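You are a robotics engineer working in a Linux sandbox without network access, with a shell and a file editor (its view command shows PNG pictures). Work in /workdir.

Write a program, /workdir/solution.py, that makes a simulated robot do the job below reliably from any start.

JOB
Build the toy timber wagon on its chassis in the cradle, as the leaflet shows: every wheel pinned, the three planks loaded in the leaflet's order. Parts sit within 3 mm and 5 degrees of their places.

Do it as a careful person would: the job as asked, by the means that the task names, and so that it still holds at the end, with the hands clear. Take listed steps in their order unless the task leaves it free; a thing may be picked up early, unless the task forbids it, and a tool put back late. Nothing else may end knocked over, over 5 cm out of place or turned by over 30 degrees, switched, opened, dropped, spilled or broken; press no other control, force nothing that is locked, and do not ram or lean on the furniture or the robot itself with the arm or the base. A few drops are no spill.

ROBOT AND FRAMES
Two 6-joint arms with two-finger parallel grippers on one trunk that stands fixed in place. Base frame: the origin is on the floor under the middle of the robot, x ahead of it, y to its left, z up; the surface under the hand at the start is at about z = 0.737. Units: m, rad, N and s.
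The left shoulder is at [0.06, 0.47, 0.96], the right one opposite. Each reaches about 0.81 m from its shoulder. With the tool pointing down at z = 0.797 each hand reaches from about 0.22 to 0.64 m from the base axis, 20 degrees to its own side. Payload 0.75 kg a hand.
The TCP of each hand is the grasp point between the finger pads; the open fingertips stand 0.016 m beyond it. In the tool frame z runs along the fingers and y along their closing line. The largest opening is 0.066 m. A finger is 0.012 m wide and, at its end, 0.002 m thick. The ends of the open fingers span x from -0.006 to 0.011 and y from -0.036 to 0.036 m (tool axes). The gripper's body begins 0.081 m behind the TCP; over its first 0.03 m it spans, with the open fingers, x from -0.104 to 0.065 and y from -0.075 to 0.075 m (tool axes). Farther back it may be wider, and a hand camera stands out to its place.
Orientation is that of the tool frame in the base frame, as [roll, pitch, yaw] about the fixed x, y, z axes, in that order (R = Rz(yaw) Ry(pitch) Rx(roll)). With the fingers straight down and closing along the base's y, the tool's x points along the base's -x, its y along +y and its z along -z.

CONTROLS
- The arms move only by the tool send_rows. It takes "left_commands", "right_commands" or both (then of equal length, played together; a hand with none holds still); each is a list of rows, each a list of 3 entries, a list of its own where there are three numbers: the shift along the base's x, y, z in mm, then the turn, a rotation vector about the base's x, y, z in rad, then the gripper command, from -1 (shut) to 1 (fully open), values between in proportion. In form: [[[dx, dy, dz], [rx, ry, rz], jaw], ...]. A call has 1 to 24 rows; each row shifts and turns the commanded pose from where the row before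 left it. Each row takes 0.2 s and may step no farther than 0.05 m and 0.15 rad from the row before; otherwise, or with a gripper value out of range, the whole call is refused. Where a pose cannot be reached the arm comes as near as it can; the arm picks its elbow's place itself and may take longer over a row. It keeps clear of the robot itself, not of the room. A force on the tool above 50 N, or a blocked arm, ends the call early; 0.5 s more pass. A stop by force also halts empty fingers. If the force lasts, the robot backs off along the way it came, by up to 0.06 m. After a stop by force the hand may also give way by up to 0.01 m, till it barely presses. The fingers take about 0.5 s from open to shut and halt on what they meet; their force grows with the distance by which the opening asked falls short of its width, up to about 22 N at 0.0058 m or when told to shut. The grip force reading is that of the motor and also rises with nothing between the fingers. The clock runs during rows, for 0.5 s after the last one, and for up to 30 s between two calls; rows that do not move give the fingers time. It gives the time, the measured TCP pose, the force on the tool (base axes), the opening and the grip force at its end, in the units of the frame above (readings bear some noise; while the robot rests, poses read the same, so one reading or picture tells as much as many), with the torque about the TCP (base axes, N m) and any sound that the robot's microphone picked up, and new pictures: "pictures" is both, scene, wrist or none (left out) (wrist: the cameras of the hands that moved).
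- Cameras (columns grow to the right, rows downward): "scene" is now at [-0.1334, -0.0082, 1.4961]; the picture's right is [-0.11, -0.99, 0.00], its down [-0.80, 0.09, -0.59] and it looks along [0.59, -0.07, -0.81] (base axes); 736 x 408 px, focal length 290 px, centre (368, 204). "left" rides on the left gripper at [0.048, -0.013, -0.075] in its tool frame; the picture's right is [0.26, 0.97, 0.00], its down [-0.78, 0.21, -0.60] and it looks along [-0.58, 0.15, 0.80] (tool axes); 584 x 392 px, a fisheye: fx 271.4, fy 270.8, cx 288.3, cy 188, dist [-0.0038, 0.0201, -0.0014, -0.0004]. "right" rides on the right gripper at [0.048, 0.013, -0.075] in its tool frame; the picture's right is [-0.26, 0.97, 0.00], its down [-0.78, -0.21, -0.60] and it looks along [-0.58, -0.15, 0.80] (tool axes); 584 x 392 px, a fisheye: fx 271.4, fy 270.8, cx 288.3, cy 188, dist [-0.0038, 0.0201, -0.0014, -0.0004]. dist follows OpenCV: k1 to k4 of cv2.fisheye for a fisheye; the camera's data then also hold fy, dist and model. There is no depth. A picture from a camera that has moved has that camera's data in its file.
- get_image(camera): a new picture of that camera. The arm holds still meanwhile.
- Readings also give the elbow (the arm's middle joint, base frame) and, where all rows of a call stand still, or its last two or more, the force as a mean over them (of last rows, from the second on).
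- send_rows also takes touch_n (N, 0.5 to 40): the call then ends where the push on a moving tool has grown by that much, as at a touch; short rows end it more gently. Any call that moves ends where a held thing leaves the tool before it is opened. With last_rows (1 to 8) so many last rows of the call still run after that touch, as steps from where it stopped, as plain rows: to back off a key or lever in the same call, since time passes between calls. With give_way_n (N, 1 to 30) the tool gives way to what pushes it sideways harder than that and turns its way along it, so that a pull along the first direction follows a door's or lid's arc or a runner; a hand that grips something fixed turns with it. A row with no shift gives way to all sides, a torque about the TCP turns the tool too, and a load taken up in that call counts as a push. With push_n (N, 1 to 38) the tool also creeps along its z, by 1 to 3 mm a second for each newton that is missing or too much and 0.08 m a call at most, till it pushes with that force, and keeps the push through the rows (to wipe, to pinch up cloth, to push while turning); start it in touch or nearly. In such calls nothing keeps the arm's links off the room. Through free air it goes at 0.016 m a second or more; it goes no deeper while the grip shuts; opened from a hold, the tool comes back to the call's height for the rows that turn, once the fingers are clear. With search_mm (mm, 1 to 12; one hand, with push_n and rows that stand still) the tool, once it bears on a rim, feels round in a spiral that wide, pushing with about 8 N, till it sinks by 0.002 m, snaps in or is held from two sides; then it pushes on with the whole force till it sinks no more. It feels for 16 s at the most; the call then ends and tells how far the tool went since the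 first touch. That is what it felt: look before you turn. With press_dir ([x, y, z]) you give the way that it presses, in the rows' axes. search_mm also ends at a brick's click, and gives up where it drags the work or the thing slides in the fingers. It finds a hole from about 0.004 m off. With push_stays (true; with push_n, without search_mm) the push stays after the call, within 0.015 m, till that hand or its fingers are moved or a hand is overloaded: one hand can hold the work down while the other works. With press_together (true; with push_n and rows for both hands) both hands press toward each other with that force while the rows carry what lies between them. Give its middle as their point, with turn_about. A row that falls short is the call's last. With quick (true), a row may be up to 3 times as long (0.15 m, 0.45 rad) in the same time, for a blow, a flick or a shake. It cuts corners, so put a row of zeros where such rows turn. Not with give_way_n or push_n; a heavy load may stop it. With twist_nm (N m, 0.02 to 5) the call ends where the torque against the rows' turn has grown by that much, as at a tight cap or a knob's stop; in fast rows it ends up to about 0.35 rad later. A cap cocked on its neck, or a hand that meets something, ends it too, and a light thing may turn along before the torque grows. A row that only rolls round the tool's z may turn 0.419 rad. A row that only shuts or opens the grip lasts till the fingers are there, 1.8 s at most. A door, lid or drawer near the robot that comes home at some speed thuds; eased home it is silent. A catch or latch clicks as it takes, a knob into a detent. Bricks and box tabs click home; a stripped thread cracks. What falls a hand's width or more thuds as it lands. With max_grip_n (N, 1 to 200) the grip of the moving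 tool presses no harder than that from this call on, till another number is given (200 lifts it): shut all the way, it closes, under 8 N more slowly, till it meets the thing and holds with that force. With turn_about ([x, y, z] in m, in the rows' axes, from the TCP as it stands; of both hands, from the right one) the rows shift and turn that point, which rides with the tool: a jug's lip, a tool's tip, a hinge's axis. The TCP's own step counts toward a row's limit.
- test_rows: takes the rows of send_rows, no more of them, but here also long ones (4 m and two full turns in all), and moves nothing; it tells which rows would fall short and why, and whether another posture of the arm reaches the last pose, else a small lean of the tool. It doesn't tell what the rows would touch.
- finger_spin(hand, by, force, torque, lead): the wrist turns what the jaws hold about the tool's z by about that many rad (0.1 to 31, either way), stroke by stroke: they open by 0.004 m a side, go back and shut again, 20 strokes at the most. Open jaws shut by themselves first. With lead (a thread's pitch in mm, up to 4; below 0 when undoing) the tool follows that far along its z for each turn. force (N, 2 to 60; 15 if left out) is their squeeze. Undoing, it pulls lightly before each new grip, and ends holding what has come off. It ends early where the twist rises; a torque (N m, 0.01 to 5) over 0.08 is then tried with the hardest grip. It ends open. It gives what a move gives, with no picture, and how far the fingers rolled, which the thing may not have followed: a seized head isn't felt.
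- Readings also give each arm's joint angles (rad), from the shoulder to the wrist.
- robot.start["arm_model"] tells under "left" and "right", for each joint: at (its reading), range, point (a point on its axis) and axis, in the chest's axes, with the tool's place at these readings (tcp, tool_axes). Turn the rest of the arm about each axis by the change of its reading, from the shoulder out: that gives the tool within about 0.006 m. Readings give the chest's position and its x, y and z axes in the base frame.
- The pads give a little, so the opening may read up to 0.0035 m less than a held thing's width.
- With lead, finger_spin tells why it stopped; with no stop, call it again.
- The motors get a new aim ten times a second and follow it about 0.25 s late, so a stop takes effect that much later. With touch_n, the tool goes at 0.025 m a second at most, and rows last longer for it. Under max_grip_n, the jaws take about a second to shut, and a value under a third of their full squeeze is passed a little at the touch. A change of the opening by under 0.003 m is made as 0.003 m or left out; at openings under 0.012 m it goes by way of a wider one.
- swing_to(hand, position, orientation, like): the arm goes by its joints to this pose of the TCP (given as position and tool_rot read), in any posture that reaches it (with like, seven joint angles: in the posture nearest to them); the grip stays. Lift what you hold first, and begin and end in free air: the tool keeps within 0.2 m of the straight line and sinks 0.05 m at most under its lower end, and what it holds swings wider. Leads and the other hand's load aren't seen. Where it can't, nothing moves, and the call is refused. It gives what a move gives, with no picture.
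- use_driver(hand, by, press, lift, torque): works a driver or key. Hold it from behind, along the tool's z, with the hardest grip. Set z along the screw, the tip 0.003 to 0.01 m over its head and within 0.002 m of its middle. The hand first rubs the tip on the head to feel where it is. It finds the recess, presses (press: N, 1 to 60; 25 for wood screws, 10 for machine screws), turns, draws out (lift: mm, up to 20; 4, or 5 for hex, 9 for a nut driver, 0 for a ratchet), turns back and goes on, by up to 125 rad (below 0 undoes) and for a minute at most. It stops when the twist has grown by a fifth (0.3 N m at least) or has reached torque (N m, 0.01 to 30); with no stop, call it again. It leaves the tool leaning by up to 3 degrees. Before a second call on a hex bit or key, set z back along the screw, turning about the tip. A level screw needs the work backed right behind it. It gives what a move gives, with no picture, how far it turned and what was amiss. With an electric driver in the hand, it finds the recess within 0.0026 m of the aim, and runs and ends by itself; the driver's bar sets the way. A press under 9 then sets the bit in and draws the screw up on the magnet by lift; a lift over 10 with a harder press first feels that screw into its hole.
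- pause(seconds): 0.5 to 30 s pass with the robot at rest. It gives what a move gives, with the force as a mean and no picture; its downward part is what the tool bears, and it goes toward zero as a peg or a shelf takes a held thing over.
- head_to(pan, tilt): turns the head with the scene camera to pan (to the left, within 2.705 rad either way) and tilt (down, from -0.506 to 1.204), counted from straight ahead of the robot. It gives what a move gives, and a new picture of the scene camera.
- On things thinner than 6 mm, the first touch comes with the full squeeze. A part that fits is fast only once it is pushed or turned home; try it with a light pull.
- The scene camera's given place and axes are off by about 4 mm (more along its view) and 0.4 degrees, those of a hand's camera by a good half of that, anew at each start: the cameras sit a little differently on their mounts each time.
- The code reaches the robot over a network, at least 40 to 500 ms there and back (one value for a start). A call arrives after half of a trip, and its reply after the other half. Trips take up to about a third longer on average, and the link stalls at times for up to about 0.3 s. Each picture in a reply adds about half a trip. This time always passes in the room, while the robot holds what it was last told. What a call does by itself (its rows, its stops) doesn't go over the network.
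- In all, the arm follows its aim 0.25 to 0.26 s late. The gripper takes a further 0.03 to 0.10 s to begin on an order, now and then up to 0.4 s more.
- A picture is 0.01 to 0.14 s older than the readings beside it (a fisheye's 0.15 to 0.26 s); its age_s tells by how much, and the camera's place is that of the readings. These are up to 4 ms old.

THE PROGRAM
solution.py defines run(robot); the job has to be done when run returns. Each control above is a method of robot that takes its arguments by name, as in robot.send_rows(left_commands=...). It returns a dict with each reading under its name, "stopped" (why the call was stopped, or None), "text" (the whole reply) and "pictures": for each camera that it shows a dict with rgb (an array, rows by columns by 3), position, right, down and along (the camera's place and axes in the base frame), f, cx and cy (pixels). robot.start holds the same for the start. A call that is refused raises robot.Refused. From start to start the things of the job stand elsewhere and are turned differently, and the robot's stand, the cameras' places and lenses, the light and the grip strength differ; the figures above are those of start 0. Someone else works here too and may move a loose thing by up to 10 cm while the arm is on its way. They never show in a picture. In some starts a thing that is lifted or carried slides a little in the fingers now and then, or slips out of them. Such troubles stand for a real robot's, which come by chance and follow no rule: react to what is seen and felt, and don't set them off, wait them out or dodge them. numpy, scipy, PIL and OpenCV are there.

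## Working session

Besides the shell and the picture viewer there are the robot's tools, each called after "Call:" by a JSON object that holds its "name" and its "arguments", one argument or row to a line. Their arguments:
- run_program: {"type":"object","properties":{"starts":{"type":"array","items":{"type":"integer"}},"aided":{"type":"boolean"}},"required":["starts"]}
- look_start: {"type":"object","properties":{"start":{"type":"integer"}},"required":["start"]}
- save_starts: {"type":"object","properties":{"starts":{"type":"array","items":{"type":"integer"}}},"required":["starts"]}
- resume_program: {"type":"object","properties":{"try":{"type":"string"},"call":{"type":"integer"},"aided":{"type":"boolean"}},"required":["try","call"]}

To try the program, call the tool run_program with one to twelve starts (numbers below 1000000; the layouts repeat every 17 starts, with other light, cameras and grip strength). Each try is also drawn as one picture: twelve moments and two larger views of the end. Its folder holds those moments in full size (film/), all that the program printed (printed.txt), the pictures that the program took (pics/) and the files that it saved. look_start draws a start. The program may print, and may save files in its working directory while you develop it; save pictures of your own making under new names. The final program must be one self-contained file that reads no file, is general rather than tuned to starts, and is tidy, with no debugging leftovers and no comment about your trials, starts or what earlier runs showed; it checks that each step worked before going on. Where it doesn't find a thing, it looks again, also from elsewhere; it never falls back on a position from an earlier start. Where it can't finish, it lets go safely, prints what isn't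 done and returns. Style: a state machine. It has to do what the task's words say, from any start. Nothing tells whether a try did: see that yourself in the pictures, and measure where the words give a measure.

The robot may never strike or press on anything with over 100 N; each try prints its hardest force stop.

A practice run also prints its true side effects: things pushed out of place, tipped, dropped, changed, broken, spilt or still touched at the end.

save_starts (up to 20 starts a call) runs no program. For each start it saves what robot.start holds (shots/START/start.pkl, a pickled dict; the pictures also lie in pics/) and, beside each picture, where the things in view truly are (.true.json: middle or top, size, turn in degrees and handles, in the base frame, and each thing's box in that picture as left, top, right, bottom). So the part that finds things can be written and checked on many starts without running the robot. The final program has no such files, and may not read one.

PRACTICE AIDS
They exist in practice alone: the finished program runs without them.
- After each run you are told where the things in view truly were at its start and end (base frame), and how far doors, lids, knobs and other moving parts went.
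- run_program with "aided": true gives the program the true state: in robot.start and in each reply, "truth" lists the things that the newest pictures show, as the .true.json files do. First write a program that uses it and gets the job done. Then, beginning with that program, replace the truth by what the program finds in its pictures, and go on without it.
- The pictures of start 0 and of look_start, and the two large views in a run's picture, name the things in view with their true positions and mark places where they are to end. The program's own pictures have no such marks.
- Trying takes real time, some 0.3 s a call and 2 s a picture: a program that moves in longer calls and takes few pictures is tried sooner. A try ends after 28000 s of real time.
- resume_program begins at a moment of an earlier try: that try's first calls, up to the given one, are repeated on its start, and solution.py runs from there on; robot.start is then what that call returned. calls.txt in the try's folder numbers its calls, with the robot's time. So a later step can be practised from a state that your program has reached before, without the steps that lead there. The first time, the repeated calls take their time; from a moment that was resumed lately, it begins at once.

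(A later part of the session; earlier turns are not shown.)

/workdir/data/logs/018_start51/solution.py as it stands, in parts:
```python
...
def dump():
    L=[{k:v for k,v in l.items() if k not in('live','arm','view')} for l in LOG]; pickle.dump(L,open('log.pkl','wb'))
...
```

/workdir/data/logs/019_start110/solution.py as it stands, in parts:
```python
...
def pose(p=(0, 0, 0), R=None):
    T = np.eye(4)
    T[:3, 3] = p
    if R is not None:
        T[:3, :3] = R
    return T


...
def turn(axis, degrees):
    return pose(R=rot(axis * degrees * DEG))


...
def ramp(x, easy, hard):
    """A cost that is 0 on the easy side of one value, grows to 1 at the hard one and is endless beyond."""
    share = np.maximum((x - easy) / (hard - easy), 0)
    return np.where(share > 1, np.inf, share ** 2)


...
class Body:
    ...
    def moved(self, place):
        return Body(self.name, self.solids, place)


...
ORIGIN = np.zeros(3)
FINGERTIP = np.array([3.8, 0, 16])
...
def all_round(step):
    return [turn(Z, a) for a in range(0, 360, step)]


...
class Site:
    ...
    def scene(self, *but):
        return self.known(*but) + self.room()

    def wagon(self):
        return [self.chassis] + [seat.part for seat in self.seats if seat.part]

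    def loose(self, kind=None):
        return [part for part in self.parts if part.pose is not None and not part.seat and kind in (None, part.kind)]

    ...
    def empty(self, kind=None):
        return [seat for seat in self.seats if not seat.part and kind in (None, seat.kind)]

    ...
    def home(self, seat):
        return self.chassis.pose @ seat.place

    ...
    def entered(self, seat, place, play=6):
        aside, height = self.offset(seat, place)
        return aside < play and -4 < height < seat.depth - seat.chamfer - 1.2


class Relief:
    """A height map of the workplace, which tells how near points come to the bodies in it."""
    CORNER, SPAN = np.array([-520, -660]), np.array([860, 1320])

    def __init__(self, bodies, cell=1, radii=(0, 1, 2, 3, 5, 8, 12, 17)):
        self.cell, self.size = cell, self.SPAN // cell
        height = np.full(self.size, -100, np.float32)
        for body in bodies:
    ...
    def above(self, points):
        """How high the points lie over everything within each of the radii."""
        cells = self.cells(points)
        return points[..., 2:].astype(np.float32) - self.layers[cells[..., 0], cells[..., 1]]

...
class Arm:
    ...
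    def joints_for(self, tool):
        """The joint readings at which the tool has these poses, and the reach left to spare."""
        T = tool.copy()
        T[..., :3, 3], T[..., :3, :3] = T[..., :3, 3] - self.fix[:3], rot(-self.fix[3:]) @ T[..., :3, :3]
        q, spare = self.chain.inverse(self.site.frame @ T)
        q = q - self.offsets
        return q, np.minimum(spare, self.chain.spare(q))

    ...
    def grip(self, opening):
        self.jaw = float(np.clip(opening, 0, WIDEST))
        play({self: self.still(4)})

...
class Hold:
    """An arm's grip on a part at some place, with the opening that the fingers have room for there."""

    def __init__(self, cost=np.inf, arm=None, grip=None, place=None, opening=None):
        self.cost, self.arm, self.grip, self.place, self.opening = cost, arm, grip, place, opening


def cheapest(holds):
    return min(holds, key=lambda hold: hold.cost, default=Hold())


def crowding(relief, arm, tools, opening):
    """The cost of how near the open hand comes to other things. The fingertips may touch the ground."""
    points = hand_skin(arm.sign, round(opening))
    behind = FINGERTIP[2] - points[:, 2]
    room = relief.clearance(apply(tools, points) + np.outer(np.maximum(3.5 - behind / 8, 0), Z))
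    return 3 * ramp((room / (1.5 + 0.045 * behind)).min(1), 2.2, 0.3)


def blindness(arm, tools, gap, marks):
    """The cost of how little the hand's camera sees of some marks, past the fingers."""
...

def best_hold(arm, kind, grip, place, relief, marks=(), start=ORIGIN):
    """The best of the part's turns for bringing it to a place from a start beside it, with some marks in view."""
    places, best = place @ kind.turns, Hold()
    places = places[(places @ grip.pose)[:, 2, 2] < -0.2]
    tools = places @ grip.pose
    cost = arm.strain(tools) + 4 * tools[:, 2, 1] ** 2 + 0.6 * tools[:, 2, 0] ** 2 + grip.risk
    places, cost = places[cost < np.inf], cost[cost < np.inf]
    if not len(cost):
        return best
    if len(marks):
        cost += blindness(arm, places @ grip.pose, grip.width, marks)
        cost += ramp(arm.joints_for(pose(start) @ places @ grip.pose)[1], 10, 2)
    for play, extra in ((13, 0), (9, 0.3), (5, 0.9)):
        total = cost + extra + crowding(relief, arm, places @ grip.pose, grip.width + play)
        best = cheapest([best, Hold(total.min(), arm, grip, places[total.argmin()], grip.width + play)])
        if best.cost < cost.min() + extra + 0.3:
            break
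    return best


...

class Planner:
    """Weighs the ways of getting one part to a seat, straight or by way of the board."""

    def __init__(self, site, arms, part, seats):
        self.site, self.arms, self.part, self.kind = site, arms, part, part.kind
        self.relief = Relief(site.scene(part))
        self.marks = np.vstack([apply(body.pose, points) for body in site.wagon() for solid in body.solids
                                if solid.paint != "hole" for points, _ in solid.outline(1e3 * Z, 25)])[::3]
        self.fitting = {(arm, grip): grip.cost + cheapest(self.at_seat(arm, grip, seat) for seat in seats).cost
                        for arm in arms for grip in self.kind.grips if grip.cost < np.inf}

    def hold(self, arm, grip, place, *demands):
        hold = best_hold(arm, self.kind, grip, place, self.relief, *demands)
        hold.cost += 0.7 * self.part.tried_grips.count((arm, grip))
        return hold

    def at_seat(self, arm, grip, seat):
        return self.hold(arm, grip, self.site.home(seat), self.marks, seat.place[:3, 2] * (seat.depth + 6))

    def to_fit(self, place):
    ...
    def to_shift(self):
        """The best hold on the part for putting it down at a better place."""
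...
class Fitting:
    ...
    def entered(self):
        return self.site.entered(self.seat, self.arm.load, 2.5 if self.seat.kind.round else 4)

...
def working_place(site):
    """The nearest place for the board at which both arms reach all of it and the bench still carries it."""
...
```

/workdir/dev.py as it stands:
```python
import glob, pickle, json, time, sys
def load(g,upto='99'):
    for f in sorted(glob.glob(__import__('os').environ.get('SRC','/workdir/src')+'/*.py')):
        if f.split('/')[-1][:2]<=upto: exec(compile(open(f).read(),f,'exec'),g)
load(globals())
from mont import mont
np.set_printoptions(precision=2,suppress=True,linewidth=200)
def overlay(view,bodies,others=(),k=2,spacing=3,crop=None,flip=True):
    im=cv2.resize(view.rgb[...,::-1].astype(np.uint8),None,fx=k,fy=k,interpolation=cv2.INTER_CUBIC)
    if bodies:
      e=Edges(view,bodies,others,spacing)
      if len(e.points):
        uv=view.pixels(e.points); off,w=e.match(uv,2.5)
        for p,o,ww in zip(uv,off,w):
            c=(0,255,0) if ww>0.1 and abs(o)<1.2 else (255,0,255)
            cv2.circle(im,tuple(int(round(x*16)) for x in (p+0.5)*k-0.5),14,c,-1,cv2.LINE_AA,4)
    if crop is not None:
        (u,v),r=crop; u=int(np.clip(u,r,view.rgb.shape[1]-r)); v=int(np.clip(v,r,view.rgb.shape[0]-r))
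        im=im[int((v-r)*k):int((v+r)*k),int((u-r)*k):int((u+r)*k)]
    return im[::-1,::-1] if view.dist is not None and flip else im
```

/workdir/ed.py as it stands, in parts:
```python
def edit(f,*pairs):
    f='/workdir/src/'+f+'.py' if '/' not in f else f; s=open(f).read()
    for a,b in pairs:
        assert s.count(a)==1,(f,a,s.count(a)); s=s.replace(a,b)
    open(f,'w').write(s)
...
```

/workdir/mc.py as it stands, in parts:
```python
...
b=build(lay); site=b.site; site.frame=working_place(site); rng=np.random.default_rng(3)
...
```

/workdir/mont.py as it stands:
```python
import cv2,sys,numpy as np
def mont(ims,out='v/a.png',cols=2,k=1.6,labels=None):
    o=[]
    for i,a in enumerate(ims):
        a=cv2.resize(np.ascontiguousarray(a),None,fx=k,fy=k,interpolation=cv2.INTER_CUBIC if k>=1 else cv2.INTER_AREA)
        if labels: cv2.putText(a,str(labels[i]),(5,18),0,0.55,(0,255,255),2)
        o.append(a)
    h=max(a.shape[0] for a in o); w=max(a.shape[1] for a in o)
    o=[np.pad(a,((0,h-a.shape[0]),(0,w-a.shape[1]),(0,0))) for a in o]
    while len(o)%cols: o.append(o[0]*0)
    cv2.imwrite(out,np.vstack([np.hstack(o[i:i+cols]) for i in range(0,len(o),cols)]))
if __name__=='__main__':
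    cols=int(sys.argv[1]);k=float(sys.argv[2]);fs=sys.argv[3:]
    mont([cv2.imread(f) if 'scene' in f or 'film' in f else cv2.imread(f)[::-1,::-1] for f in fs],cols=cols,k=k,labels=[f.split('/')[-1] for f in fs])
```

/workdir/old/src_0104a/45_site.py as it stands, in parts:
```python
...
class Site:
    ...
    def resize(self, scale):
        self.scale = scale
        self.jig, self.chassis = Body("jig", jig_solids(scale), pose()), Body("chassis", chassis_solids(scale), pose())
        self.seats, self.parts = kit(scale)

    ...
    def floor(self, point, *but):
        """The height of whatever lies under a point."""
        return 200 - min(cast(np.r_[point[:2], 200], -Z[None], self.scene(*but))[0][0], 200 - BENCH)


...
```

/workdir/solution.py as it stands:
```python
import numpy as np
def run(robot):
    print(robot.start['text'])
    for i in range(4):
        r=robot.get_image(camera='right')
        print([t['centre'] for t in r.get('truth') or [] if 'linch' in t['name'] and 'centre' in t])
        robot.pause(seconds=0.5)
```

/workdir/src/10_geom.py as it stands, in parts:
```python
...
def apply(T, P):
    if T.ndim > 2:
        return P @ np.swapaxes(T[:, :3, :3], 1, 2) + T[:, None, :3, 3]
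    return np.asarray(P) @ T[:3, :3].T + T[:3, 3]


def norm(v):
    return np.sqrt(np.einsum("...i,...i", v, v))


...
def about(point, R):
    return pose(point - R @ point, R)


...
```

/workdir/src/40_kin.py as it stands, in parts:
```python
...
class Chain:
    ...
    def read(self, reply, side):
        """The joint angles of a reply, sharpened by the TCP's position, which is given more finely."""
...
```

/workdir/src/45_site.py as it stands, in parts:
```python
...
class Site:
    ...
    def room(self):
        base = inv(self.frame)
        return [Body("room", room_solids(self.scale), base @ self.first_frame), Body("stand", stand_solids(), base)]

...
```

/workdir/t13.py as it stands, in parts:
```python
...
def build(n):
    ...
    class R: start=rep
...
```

Call:
{"name": "resume_program", "arguments": {
  "try": "019_start111",
  "call": 50,
  "aided": true
}}

```text
start 111: the program ran to its end; ended at 165 s after 8 calls; force stops 0; side effects: wagon pin2 on the floor; picture: runs/025_start111/film.png
truly, at the start (base frame, m): small wheel middle [0.363, 0.237, 0.779], turned 15.0 degrees; linchpin middle [0.397, -0.029, 0.755], turned -168.0 degrees; small wheel middle [0.463, -0.146, 0.779], turned 15.0 degrees; large wheel middle [0.456, 0.261, 0.787], turned -120.0 degrees; linchpin middle [0.369, -0.106, 0.755], turned 12.0 degrees; large wheel middle [0.557, -0.121, 0.787], turned -120.0 degrees; wagon bolster middle [0.334, 0.152, 0.76], turned 134.0 degrees; wagon bolster middle [0.469, -0.078, 0.76], turned 169.0 degrees; wagon stake middle [0.482, -0.276, 0.79], turned -75.0 degrees; wagon stake middle [0.524, -0.265, 0.79], turned -75.0 degrees; wagon stake middle [0.566, -0.254, 0.79], turned -75.0 degrees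; wagon stake middle [0.608, -0.243, 0.79], turned -75.0 degrees; dark toy plank middle [0.389, 0.328, 0.764], turned -75.0 degrees; pale toy plank middle [0.37, 0.401, 0.764], turned -75.0 degrees; reddish toy plank middle [0.54, 0.348, 0.764], turned 15.0 degrees; wagon chassis middle [0.52, 0.074, 0.797], turned -75.0 degrees
truly, at the end (base frame, m): small wheel middle [0.363, 0.237, 0.779], turned 15.0 degrees; linchpin middle [0.485, 0.017, 0.756], turned -141.0 degrees; small wheel middle [0.463, -0.146, 0.779], turned 15.0 degrees; linchpin middle [0.663, -0.139, 0.756], turned -178.0 degrees; large wheel middle [0.456, 0.261, 0.787], turned -129.0 degrees; linchpin middle [0.283, -0.216, 0.004], turned 61.0 degrees; large wheel middle [0.557, -0.121, 0.787], turned -129.0 degrees; linchpin middle [0.667, -0.066, 0.756], turned 45.0 degrees; wagon bolster middle [0.334, 0.152, 0.76], turned 134.0 degrees; wagon bolster middle [0.469, -0.078, 0.76], turned 169.0 degrees; wagon stake middle [0.482, -0.276, 0.79], turned -75.0 degrees; wagon stake middle [0.524, -0.265, 0.79], turned -75.0 degrees; wagon stake middle [0.566, -0.254, 0.79], turned -75.0 degrees; wagon stake middle [0.608, -0.243, 0.79], turned -75.0 degrees; dark toy plank middle [0.389, 0.328, 0.764], turned -75.0 degrees; pale toy plank middle [0.37, 0.401, 0.764], turned -75.0 degrees
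clock: 160.1
left_position: [0.3583, 0.5141, 1.0592]
left_tool_rot: [-3.141, 0.096, -2.991]
left_ft_force: [3.2, 0.7, 0.9]
left_wrist_torque: [0.01, 0.01, -0.02]
left_finger_gap: 0.066
left_gripper_force: 0.0
left_joint angles: [-0.147, -0.253, 0.0, 1.848, 0.0, 1.452, 0.002]
left_elbow: [0.0429, 0.467, 1.265]
right_position: [0.3883, -0.0459, 0.8226]
right_tool_rot: [2.834, 0.096, -2.246]
right_ft_force: [-3.3, -2.7, 1.0]
right_wrist_torque: [-0.04, 0.01, -0.02]
right_finger_gap: 0.066
right_gripper_force: 0.0
right_joint angles: [0.796, 0.752, 0.0, 1.251, 0.356, 1.1, -0.272]
right_elbow: [0.2341, -0.292, 1.1381]
right joints allow a turn about the tool's z of: [3.316, -2.793]
chest position: [-0.0001, 0.0, 0.9599]
chest axes: [[1.0, 0.0, 0.0], [0.0, 1.0, 0.0], [0.0, 0.0, 1.0]]
head pan, tilt: [0.059, 0.869]
heard: thud
[[0.485, 0.017, 0.756], [0.663, -0.139, 0.756], [0.287, -0.154, 0.098], [0.667, -0.066, 0.756]]
[[0.485, 0.017, 0.756], [0.663, -0.139, 0.756], [0.283, -0.216, 0.004], [0.667, -0.066, 0.756]]
[[0.485, 0.017, 0.756], [0.663, -0.139, 0.756], [0.283, -0.216, 0.004], [0.667, -0.066, 0.756]]
[[0.485, 0.017, 0.756], [0.663, -0.139, 0.756], [0.283, -0.216, 0.004], [0.667, -0.066, 0.756]]
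```

```bash
cd /workdir && ls data/logs runs | tr '\n' ' '; for d in data/logs/*_start9 data/logs/*_start26 runs/*_start9 runs/*_start26; do [ -f $d/dev.txt ] && { echo $d; grep -E "ident linch|SETBACK|linchpin \[|pull|heard" $d/dev.txt | cut -c1-170 | head -40; }; done
```

```text
data/logs: 013_start14 013_start15 013_start6 014_start0 014_start1 014_start13 014_start14 014_start2 014_start5 014_start8 015_start10 015_start16 015_start18 015_start21 015_start22 015_start25 015_start26 015_start28 015_start3 015_start30 015_start31 015_start7 017_start16 017_start18 017_start22 017_start28 017_start30 017_start34 017_start36 017_start40 017_start46 017_start49 018_start51 018_start52 018_start53 018_start54 018_start55 018_start56 018_start57 018_start58 019_start110 019_start111 019_start112 019_start113 019_start114 019_start115 019_start116 019_start117 019_start118 019_start119  runs: 019_start110 019_start111 019_start112 019_start113 019_start114 019_start115 019_start116 019_start117 019_start118 019_start119 020_start111 020_start26 020_start9 021_start111 022_start111 023_start111 024_start111 025_start111 data/logs/015_start26
46    ident linchpin 12 0.89 [-130.4  -58.8    5.3] tilt 89 true-seen [1.3 1.8 1.5] tilt 90
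46    ident linchpin 12 0.90 [ 104.6 -234.3    5.2] tilt 90 true-seen [-1.1  0.2  1.5] tilt 90
46    ident linchpin 12 0.88 [ 123.1 -182.7    5.2] tilt 90 true-seen [-0.3 -0.8  1.5] tilt 90
46    ident linchpin 12 0.85 [-178.3 -144.8    5.6] tilt 90 true-seen [1.1 1.6 1.1] tilt 90
46    ident linchpin 12 0.87 [ 123.1 -182.7    5.2] tilt 90 true-seen [-0.2 -0.8  1.5] tilt 90
46    ident linchpin 12 0.85 [-178.3 -144.8    5.6] tilt 90 true-seen [1.1 1.6 1.1] tilt 90
52    ident linchpin 2 0.90 [ 104.2 -234.3    5.3] tilt 89 true-seen [-0.9  0.2  1.4] tilt 90
56    ident linchpin 2 0.91 [-130.4  -58.5    5.6] tilt 89 true-seen [1.3 1.6 1.1] tilt 90
60    ident linchpin 2 0.90 [ 122.9 -182.7    5.3] tilt 90 true-seen [-0.3 -1.   1.5] tilt 90
64    ident linchpin 2 0.81 [-178.5 -144.5    5.6] tilt 90 true-seen [1.1 1.2 1.2] tilt 90
81    pull [-76.1 -14.9   0.    0.    0.    0. ] got [-76.2 -15.4   0.    0.    0.    0.1] gaps [28.8, 28.8] [array([ 5. ,  1.6, -3.3]), array([ 1.9, -2.9, -8.7])]
184    linchpin [-171.2 -144.8    5.6] -> rear right linchpin right cost 0.85 grip 4 open 24 toolz [ 0.3  5.7 -8.2]
206    linchpin [-123.5  -59.1    5.7] -> front right linchpin right cost 4.12 grip 12 open 24 toolz [ 1.5 -3.5 -9.3]
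228    linchpin [ 104.5 -234.2    5.2] -> None right cost 3.42 grip 21 open 48 toolz [ 3.3 -0.8 -9.4]
245    linchpin [-118.8  -52.3    5.7] -> rear left linchpin left cost 1.18 grip 3 open 24 toolz [ 4.6 -4.6 -7.6]
267    linchpin [ 128.1 -179.4    5.8] -> None right cost 4.31 grip 21 open 48 toolz [ 4.3  2.6 -8.7]
289    linchpin [-123.   -56.1    5.5] -> front left linchpin left cost 1.08 grip 4 open 24 toolz [ 4.1 -4.  -8.2]
371 ## SETBACK the right arm cannot go straight there
384 ## SETBACK the right arm cannot go straight there
560    TRUE rear right linchpin [0.  0.6 0.3] 4
560    TRUE front right linchpin [0.1 0.  0.1] 4
560    TRUE rear left linchpin [ 0.1 -0.4  0.3] 4
560    TRUE front left linchpin [-0.5  0.2  0.1] 4
576    pull [75.8 15.2  0.   0.   0.  -0.1] got [74.9 15.3  0.   0.   0.  -0.1] gaps [28.8, 28.8] [array([-5. , -2.3,  1.3]), array([-3.1,  3.5,  1.8])]
```

```bash
cd /workdir && cat mc.py; cat > t49.py <<'E'
from dev import *
for d in sorted(glob.glob('data/logs/01[3-8]*')):
    try: L=pickle.load(open(d+'/log.pkl','rb'))
    except Exception: continue
    dev=open(d+'/dev.txt').read().split('\n')
    picks=[int(l.split()[0]) for l in dev if '== pick' in l or ' pull ' in l]
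    end=picks[0] if picks else 9999
    seen=[]; out=[]
    for l in L:
        if l['n']>end or not l.get('truth'): continue
        for t in l['truth']:
            if 'centre' in t and any(w in t['name'] for w in ('linch','bols','plank','wheel','stake')):
                c=np.array(t['centre'])*1000
                s=[s for s in seen if s['name']==t['name'] and norm(s['c']-c)<8]
                if s: s[0]['last']=l['n']; s[0]['drift']=max(s[0]['drift'],norm(s[0]['c']-c))
                else: seen.append(dict(name=t['name'],c=c,first=l['n'],last=l['n'],drift=0,yaw=t['yaw']))
        F=l['frame']
    for name,k in (('linchpin',4),('wagon bolster',2)):
        S=[s for s in seen if s['name']==name]
        if len(S)>k:
            a=min(S,key=lambda s:s['last']); b=max(S,key=lambda s:s['first'])
            out.append('%s n%d %s->%s d %.0f turn %d (%d)'%(name,b['first'],apply(inv(F),a['c']).round(),apply(inv(F),b['c']).round(),norm(a['c']-b['c']),b['yaw']-a['yaw'],len(S)))
    print(d[10:],end,*out,'drift',[round(s['drift']) for s in seen if s['drift']>1.5])
E
python3 t49.py
```

```text
# Monte-Carlo: can a randomly lying part be picked at all?  mc.py kind n [layout]
from t13 import *
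name,N=sys.argv[1],int(sys.argv[2]); lay=int(sys.argv[3]) if len(sys.argv)>3 else 13
b=build(lay); site=b.site; site.frame=working_place(site); rng=np.random.default_rng(3)
for seat in site.seats:
    if name in seat.kind.name: break
    p=site.loose(seat.kind)[0]; p.pose=site.home(seat); p.seat=seat; seat.part=p
kind=seat.kind; part=site.loose(kind)[0]
for p in site.loose():
    if not p.kind.berths and p is not part: p.pose=None
if os.environ.get('NS'):
    for p in site.parts[9:13]: p.pose=None
P=Planner(site,b.arms,part,[seat]); flat=Relief(site.scene(part),1,(0,)); bad=[]; ok=[]; t0=time.time()
ys=(-327,-225) if os.environ.get('CH') else (-430,-60) if 'pin' in name else (-430,430)
while len(bad)+len(ok)<N:
    r=rng.choice(len(kind.rests)) if name in('bolster',) else {'wheel':2}.get(name.split()[-1],0)
    if name=='bolster' and r==1: continue
    T=pose((rng.uniform(*((-130,35) if os.environ.get('CH') else (-180,150)))*site.scale,rng.uniform(*ys)*site.scale,0))@turn(Z,rng.uniform(0,360))@kind.rests[r]
    pts=apply(T,np.vstack([kind.hull*f for f in (1,.7,.4)]))
    if flat.above(pts).min()<-0.6 or (pts[:,2]-flat.above(pts)[:,0]).max()>1: continue
    if os.environ.get('ROLL'):
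        if os.environ.get('CH'): T[:3,:3]=(turn(Z,rng.normal(0,12)+180*rng.integers(2))@kind.rests[r])[:3,:3]
        H=np.vstack([kind.hull*f for f in (1,.7,.4)]); step=pose(np.cross(Z,T[:3,2])*rng.choice((1,-1)))
        if flat.above(apply(T,H)).min()<-0.6: continue
        for i in range(100):
            if flat.above(apply(step@T,H)).min()<-0.6: break
            T=step@T
        pts=apply(T,H)
        if i==99: continue
    if 'pin' in name and P.relief.above(pts)[:,-1].min()>-1: continue
    part.pose=T; h=P.to_fit(T); f=h.cost<6
    if not f: h=cheapest([h,P.to_shift()])
    (ok if h.cost<np.inf else bad).append((T,h.cost,r,f))
print(name,'bad %d of %d'%(len(bad),N),'direct',sum(o[3] for o in ok),'cost pct',np.percentile([o[1] for o in ok],(50,75,90,97)),'%.0fs'%(time.time()-t0))
im=cv2.cvtColor(np.uint8(np.clip(flat.layers[...,0]*2+60,0,255)),cv2.COLOR_GRAY2BGR); k=1.5; im=cv2.resize(im,None,fx=k,fy=k)
for L in (ok,bad):
    for T,c,r,f in L:
        col=(0,0,255) if c==np.inf else (0,255,0) if c<5 else (0,255,255) if c<10 else (255,0,255)
        cv2.polylines(im,[cv2.convexHull(np.int32((apply(T,kind.hull)[:,:2]-flat.CORNER)[:,::-1]*k))],True,col,1)
cv2.imwrite('v/%s.png'%(sys.argv[4] if len(sys.argv)>4 else 'a'),im[int(310*k):int(700*k),int(200*k):int(1120*k)][::-1,::-1])
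pickle.dump([x[0] for x in bad],open('data/bad.pkl','wb'))
if os.environ.get('WHY'):
  for T0,_,r,_ in bad[:int(os.environ['WHY'])]:
    R=[]; print(T0[:3,3],T0[:3,2],'rest',r)
    for arm in b.arms:
      for i,g in enumerate(kind.grips):
        T=T0@kind.turns@g.pose; T=T[T[:,2,2]<-0.2]
        if not len(T): continue
        st=arm.strain(T)
        for play in (5,):
            pts=hand_skin(arm.sign,round(g.width+play)); behind=16-pts[:,2]
            room=(P.relief.clearance(apply(T,pts)+np.outer(np.maximum(3.5-behind/8,0),Z))/(1.5+.045*behind))
            j=np.argmax(room.min(1)-(np.minimum(st,50))/20); R.append((room.min(1)[j]-min(st[j],50)/20,arm.side[0],i,play,room.min(1)[j],st[j],pts[room[j].argmin()],T[j,:3,2]))
    for r in sorted(R,key=first,reverse=True)[:2]: print('   %s g%d play %d room %.2f strain %.1f'%r[1:6],r[6],r[7])
013_start14 73 drift []
013_start15 81 wagon bolster n35 [-145. -139.   11.]->[-132.  -85.   11.] d 56 turn 2 (3) drift [4, 4, 3, 4]
013_start6 79 drift [4]
014_start0 82 drift [3]
014_start1 165 drift []
014_start13 87 wagon bolster n33 [-154.  -95.   11.]->[-116.  -40.   11.] d 67 turn -6 (3) drift [3, 4, 4, 3]
014_start14 131 drift [3]
014_start2 82 drift [4, 3]
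014_start5 137 drift [4, 4, 4]
014_start8 131 drift [3, 3, 3]
015_start10 75 drift [4, 3, 4]
015_start18 55 drift []
015_start21 107 linchpin n48 [  33. -275.    5.]->[-107. -404.    5.] d 191 turn -321 (8) wagon bolster n48 [-150.   50.    9.]->[-142.   58.    9.] d 12 turn 1 (4) drift []
015_start25 56 drift []
015_start26 81 drift [4, 3, 4, 4]
015_start28 207 drift [3, 4, 4, 4]
015_start3 71 drift [4, 3, 4, 3]
015_start30 82 drift [3, 4, 4]
015_start31 80 linchpin n56 [  73. -132.    6.]->[  66. -227.    6.] d 96 turn -180 (5) drift []
015_start7 77 drift [4, 2, 4, 4]
017_start16 85 drift [3, 4, 4]
017_start18 59 drift []
017_start22 58 drift []
017_start28 75 drift [4, 3, 4, 3]
017_start30 85 drift [3, 4, 4]
017_start34 65 drift []
017_start36 83 drift []
017_start40 86 drift [4]
017_start46 78 drift [4, 3, 4, 4]
017_start49 82 drift [4, 4, 4, 4]
018_start51 65 drift []
018_start52 101 linchpin n46 [  -9. -452.   -8.]->[ -58. -475.   -7.] d 55 turn -170 (5) drift []
018_start53 100 linchpin n59 [-141. -340.    7.]->[-158. -298.    7.] d 45 turn -351 (5) drift [4, 4, 3]
018_start54 74 drift [4, 4, 4, 4]
018_start55 84 drift [3, 4, 4, 3]
018_start56 64 drift []
018_start57 84 drift [4, 3]
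018_start58 85 drift [4, 3, 4]
```

```bash
cd /workdir && cat ed.py
cat > e.py <<'E'
from ed import *
edit('45_site',('''        return aside < play and -4 < height < seat.depth - seat.chamfer - 1.2
''','''        return aside < play and -4 < height < seat.depth - seat.chamfer - 1.2

    def begun(self, part):
        return any(self.entered(seat, part.pose) for seat in self.empty(part.kind))

    def under_wagon(self, part):
        hull = apply(part.pose, part.kind.hull)
        low = hull[:, 2].max() < 32 and not self.begun(part)
        return low and Relief(self.wagon(), 2, (2,)).above(hull).min() < 0
'''))
edit('70_plan',('''    """An arm's grip on a part at some place, with the opening that the fingers have room for there."""

    def __init__(self, cost=np.inf, arm=None, grip=None, place=None, opening=None):
        self.cost, self.arm, self.grip, self.place, self.opening = cost, arm, grip, place, opening
''','''    """An arm's grip on a part at some place, with the opening that the fingers have room for there.

    Where the hand cannot come from above, it has a way in and a way out.
    """

    def __init__(self, cost=np.inf, arm=None, grip=None, place=None, opening=None):
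        self.cost, self.arm, self.grip, self.place, self.opening = cost, arm, grip, place, opening
        self.way_in = self.way_out = None
'''),
('''def best_hold(arm, kind, grip, place, relief, marks=(), start=ORIGIN):
    """The best of the part's turns for bringing it to a place from a start beside it, with some marks in view."""
''','''def best_hold(arm, kind, grip, place, relief, demands):
    """The best of the part's turns for holding it at a place. The demands give further costs of the tool's poses."""
'''),
('''    if len(marks):
        cost += blindness(arm, places @ grip.pose, grip.width, marks)
        cost += ramp(arm.joints_for(pose(start) @ places @ grip.pose)[1], 10, 2)
''','''    cost += demands(places @ grip.pose)
'''),
('''class Planner:
''','''class Cave:
    """The room around a part that lies under the wagon, and the ways in which it can be drawn out into the open."""

    def __init__(self, site, part, top):
        self.top, self.floor = top, Relief(site.scene(part, *site.wagon()))
        self.roof = Relief([body.moved(np.diag([1, 1, -1, 1]) @ body.pose) for body in site.wagon()])
        core, self.exits = apply(part.pose, part.kind.hull * (1 - 1.5 / part.kind.half)), []
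        for heading in all_round(20):
            way = np.outer(np.arange(6, 120, 6), heading[:3, 0])
            out = top.above(core + way[:, None])[..., 5].min(1) > 0
            if out.any() and self.clearance(core + way[:out.argmax() + 1, None]).min() > 1:
                self.exits.append(way[out.argmax()])

    def clearance(self, points):
        below = np.minimum(self.floor.clearance(points), self.roof.clearance(points * (1, 1, -1)))
        return np.maximum(self.top.clearance(points), below)

    def passage(self, arm, tool, way, opening):
        """The cost of moving the hand along a way that ends in the open."""
        tools = np.array([pose(way * share) @ tool for share in np.linspace(1, 0, int(norm(way) / 10) + 2)[:-1]])
        cost = crowding(self.top, arm, tools[:1], opening)[0] + ramp(arm.joints_for(tools[0])[1], 10, 2)
        return cost if cost == np.inf else max(cost, crowding(self, arm, tools, opening).max()) + norm(way) / 40

    def add_ways(self, hold):
        """The open hand goes in along its fingers, and the closed one drags the part out over the ground."""
        arm, tool = hold.arm, hold.place @ hold.grip.pose
        ins = [(self.passage(arm, tool, way, hold.opening), way) for way in np.outer((-30, -45, -65), tool[:3, 2])]
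        outs = [(self.passage(arm, tool, way, hold.grip.closed.width), way) for way in self.exits]
        (cost_in, hold.way_in), (cost_out, hold.way_out) = (min(ways, key=first, default=(np.inf, None))
                                                            for ways in (ins, outs))
        hold.cost += cost_in + cost_out


class Planner:
'''),
('''        self.relief = Relief(site.scene(part))
''','''        self.relief = Relief(site.scene(part))
        self.cave = site.under_wagon(part) and Cave(site, part, self.relief)
'''),
('''    def hold(self, arm, grip, place, *demands):
        hold = best_hold(arm, self.kind, grip, place, self.relief, *demands)
        hold.cost += 0.7 * self.part.tried_grips.count((arm, grip))
        return hold

    def at_seat(self, arm, grip, seat):
        return self.hold(arm, grip, self.site.home(seat), self.marks, seat.place[:3, 2] * (seat.depth + 6))
''','''    def hold(self, arm, grip, place, demands=lambda tools: 0):
        if self.cave and place is self.part.pose:
            closed = functools.partial(crowding, self.cave, arm, opening=grip.closed.width)
            hold = best_hold(arm, self.kind, grip, place, self.cave, closed)
            if hold.cost < np.inf:
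                self.cave.add_ways(hold)
        else:
            hold = best_hold(arm, self.kind, grip, place, self.relief, demands)
        hold.cost += 0.7 * self.part.tried_grips.count((arm, grip))
        return hold

    def at_seat(self, arm, grip, seat):
        """The hand has to see the wagon, and to reach the start of the way into the seat."""
        def demands(tools):
            starts = pose(seat.place[:3, 2] * (seat.depth + 6)) @ tools
            return blindness(arm, tools, grip.width, self.marks) + ramp(arm.joints_for(starts)[1], 10, 2)

        return self.hold(arm, grip, self.site.home(seat), demands)
'''))
E
python3 e.py && cat > mu.py <<'E'
# Monte-Carlo: parts under/near the wagon. mu.py kind n layout
from t13 import *
name,N=sys.argv[1],int(sys.argv[2]); lay=int(sys.argv[3]) if len(sys.argv)>3 else 13
b=build(lay); site=b.site; site.frame=working_place(site); rng=np.random.default_rng(int(os.environ.get('SEED',3)))
seat=next(s for s in site.seats if name in s.kind.name); kind=seat.kind; part=site.loose(kind)[0]
for p in site.loose():
    if not p.kind.berths and p is not part: p.pose=None
top=Relief(site.scene(part)); C=Cave(site,part,top); W=Relief(site.wagon()); R=[]; t0=time.time()
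while len(R)<N:
    T=pose((rng.uniform(-130,150),rng.uniform(-120,120 if name!='pin' else 40),0))@turn(Z,rng.uniform(0,360))@kind.rests[0]
    pts=apply(T,np.vstack([kind.hull*f for f in (1,.7,.4)])*(1-.5/kind.half))
    if C.clearance(pts).min()<0.3 or W.above(pts)[:,int(os.environ.get('NEAR',2))].min()>0: continue
    part.pose=T; P=Planner(site,b.arms,part,site.empty(kind)); h=P.to_shift(); R.append((T,h,bool(P.cave)))
c=np.array([r[1].cost for r in R]); print(name,'bad %d of %d'%((c==np.inf).sum(),N),'cave',sum(r[2] for r in R),'cost pct',np.percentile(c[c<np.inf],(25,50,75,90)),'%.1fs each'%((time.time()-t0)/N))
k=4; im=cv2.resize(cv2.cvtColor(np.uint8(np.clip(top.layers[...,0]*2+60,0,255)),cv2.COLOR_GRAY2BGR),None,fx=k,fy=k)
px=lambda P:np.int32((P[...,:2]-top.CORNER)[...,::-1]*k)
for T,h,cave in R:
    col=(0,0,255) if h.cost==np.inf else (0,255,0) if h.cost<8 else (0,255,255) if h.cost<13 else (255,0,255)
    cv2.polylines(im,[cv2.convexHull(px(apply(T,kind.hull)))],True,col,2)
    if h.way_out is not None:
        tip=apply(h.place@h.grip.pose,FINGERTIP); cv2.line(im,px(tip),px(tip+h.way_in),(255,0,0),1); cv2.arrowedLine(im,px(tip),px(tip+h.way_out),col,1)
cv2.imwrite('v/%s.png'%os.environ.get('O','a'),im[int(360*k):int(690*k),int(500*k):int(820*k)][::-1,::-1])
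pickle.dump([r[0] for r in R if r[1].cost==np.inf],open('data/bad.pkl','wb'))
E
(O=b python3 mu.py bolster 30 10 &) ; python3 mu.py pin 40 10; sleep 5; python3 -c "
import cv2,numpy as np
cv2.imwrite('/workdir/v/a.png',cv2.resize(np.hstack([cv2.imread('/workdir/v/%s.png'%n) for n in 'ab']),None,fx=.65,fy=.65,interpolation=cv2.INTER_AREA))"
```

```text
def edit(f,*pairs):
    f='/workdir/src/'+f+'.py' if '/' not in f else f; s=open(f).read()
    for a,b in pairs:
        assert s.count(a)==1,(f,a,s.count(a)); s=s.replace(a,b)
    open(f,'w').write(s)
def cut(f,a,b,new):
    f='/workdir/src/'+f+'.py' if '/' not in f else f; s=open(f).read(); i=s.index(a); j=s.index(b,i) if b else len(s); open(f,'w').write(s[:i]+new+s[j:])
bolster bad 14 of 30 cave 30 cost pct [1.596 2.029 7.279 7.963] 3.8s each
pin bad 12 of 40 cave 40 cost pct [ 5.041  7.123  9.949 11.34 ] 9.3s each
```

View /workdir/v/a.png

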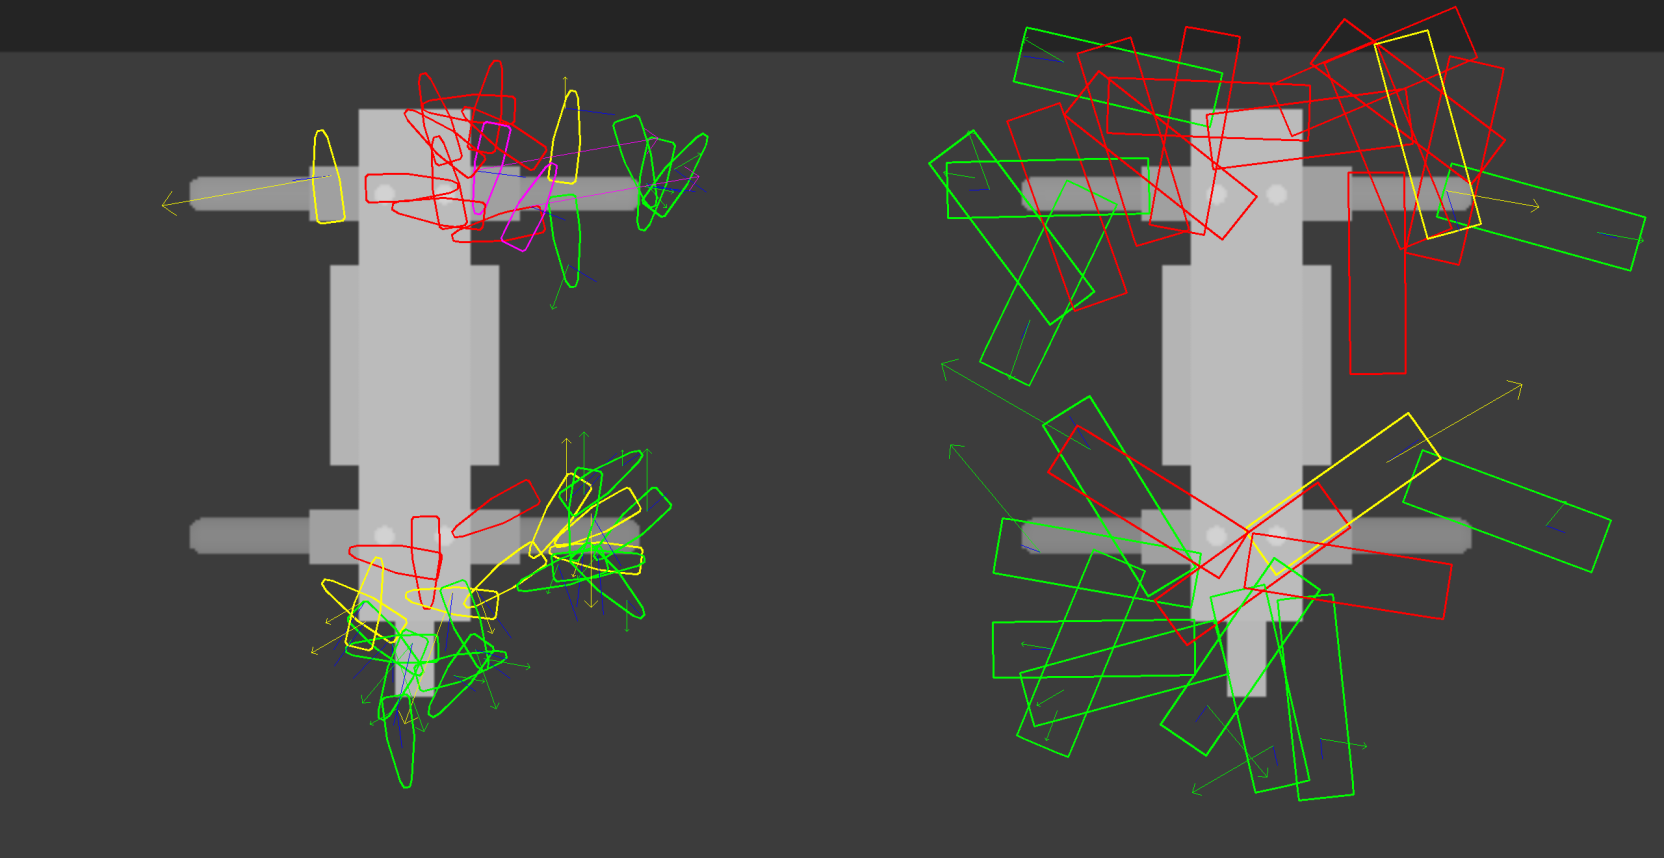

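```bash
cd /workdir && cat > md.py <<'E'
# Monte-Carlo: parts displaced by 30-100 mm from the layouts' places. md.py per layouts...
from t13 import *
per=int(sys.argv[1]); R=[]; t0=time.time(); easy=0
for lay in map(int,sys.argv[2:]):
    b=build(lay); site=b.site; F0=site.frame; F1=working_place(site); rng=np.random.default_rng(lay)
    for part in [p for p in site.loose() if not p.kind.berths]:
        site.frame=F0; kind=part.kind; T0=part.pose; top=Relief(site.scene(part)); C=Cave(site,part,top); n=0
        while n<per:
            T=pose(rot(Z*rng.uniform(0,7))@X*rng.uniform(30,100))@T0; T=about(T[:3,3],rot(Z*rng.normal(0,.15)))@T
            pts=apply(T,np.vstack([kind.hull*f for f in (1,.7,.4)])*(1-.5/kind.half)); g=pts[:,2]-C.floor.above(pts)[:,0]
            c=T[2,3]-C.floor.above(T[:3,3])[0]
            if g.max()>c+1 or c<-20 or c>1: continue
            d=c-apply(T,kind.hull)[:,2].min(); T=pose(d*Z)@T; pts=pts+d*Z
            if C.clearance(pts).min()<0.2: continue
            n+=1
            if top.above(pts)[:,-1].min()>-1 and T[0,3]<40 and c>-1: easy+=1; continue
            part.pose=T; site.frame=F0 if c<-1 else F1
            P=Planner(site,b.arms,part,site.empty(kind)[:2]); h=P.to_shift()
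            if c<-1 and h.cost==np.inf:
                site.frame=F1; part.pose=inv(F1)@F0@T; P=Planner(site,b.arms,part,site.empty(kind)[:2]); h=P.to_shift()
            R.append((lay,site.parts.index(part),kind.name,T,h.cost,bool(P.cave))); part.pose=T0; site.frame=F0
pickle.dump((easy,R),open('data/md_%s.pkl'%sys.argv[2],'wb')); print(easy,len(R),'%.0fs'%(time.time()-t0))
E
cat > mdv.py <<'E'
from t13 import *
D=[pickle.load(open(f,'rb')) for f in glob.glob('data/md_*.pkl')]; R=sum((d[1] for d in D),[]); N=sum(d[0] for d in D)+len(R)
b=build(10); site=b.site; top=Relief([site.jig,site.chassis]+site.room()+[p for p in site.parts if p.kind.berths],1,(0,)); K={p.name:p.kind for p in site.parts}
k=1.7; im=cv2.resize(cv2.cvtColor(np.uint8(np.clip(top.layers[...,0]*2+60,0,255)),cv2.COLOR_GRAY2BGR),None,fx=k,fy=k)
for lay,i,name,T,c,cave in sorted(R,key=lambda r:r[4]):
    col=(0,0,255) if c==np.inf else (0,160,0) if c<8 else (0,255,255) if c<13 else (255,0,255)
    cv2.polylines(im,[cv2.convexHull(np.int32((apply(T,K[name].hull)[:,:2]-top.CORNER)[:,::-1]*k))],True,col,1+(c==np.inf))
    if c==np.inf: print(lay,i,name,T[:3,3].round(),cave)
print(N,'cave',sum(r[5] for r in R),'bad',sum(r[4]==np.inf for r in R),'>13',sum(13<r[4]<99 for r in R))
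cv2.imwrite('v/a.png',im[int(300*k):int(740*k),int(120*k):int(1000*k)][::-1,::-1])
E
python3 md.py 6 0 1 2 3 4 5 6 7 8 & python3 md.py 6 9 10 11 12 13 14 15 16; wait; python3 mdv.py
```

```text
Still running in the background as job /tmp/bash_jobs.1000/1830b735d059 (pid 10938).
```

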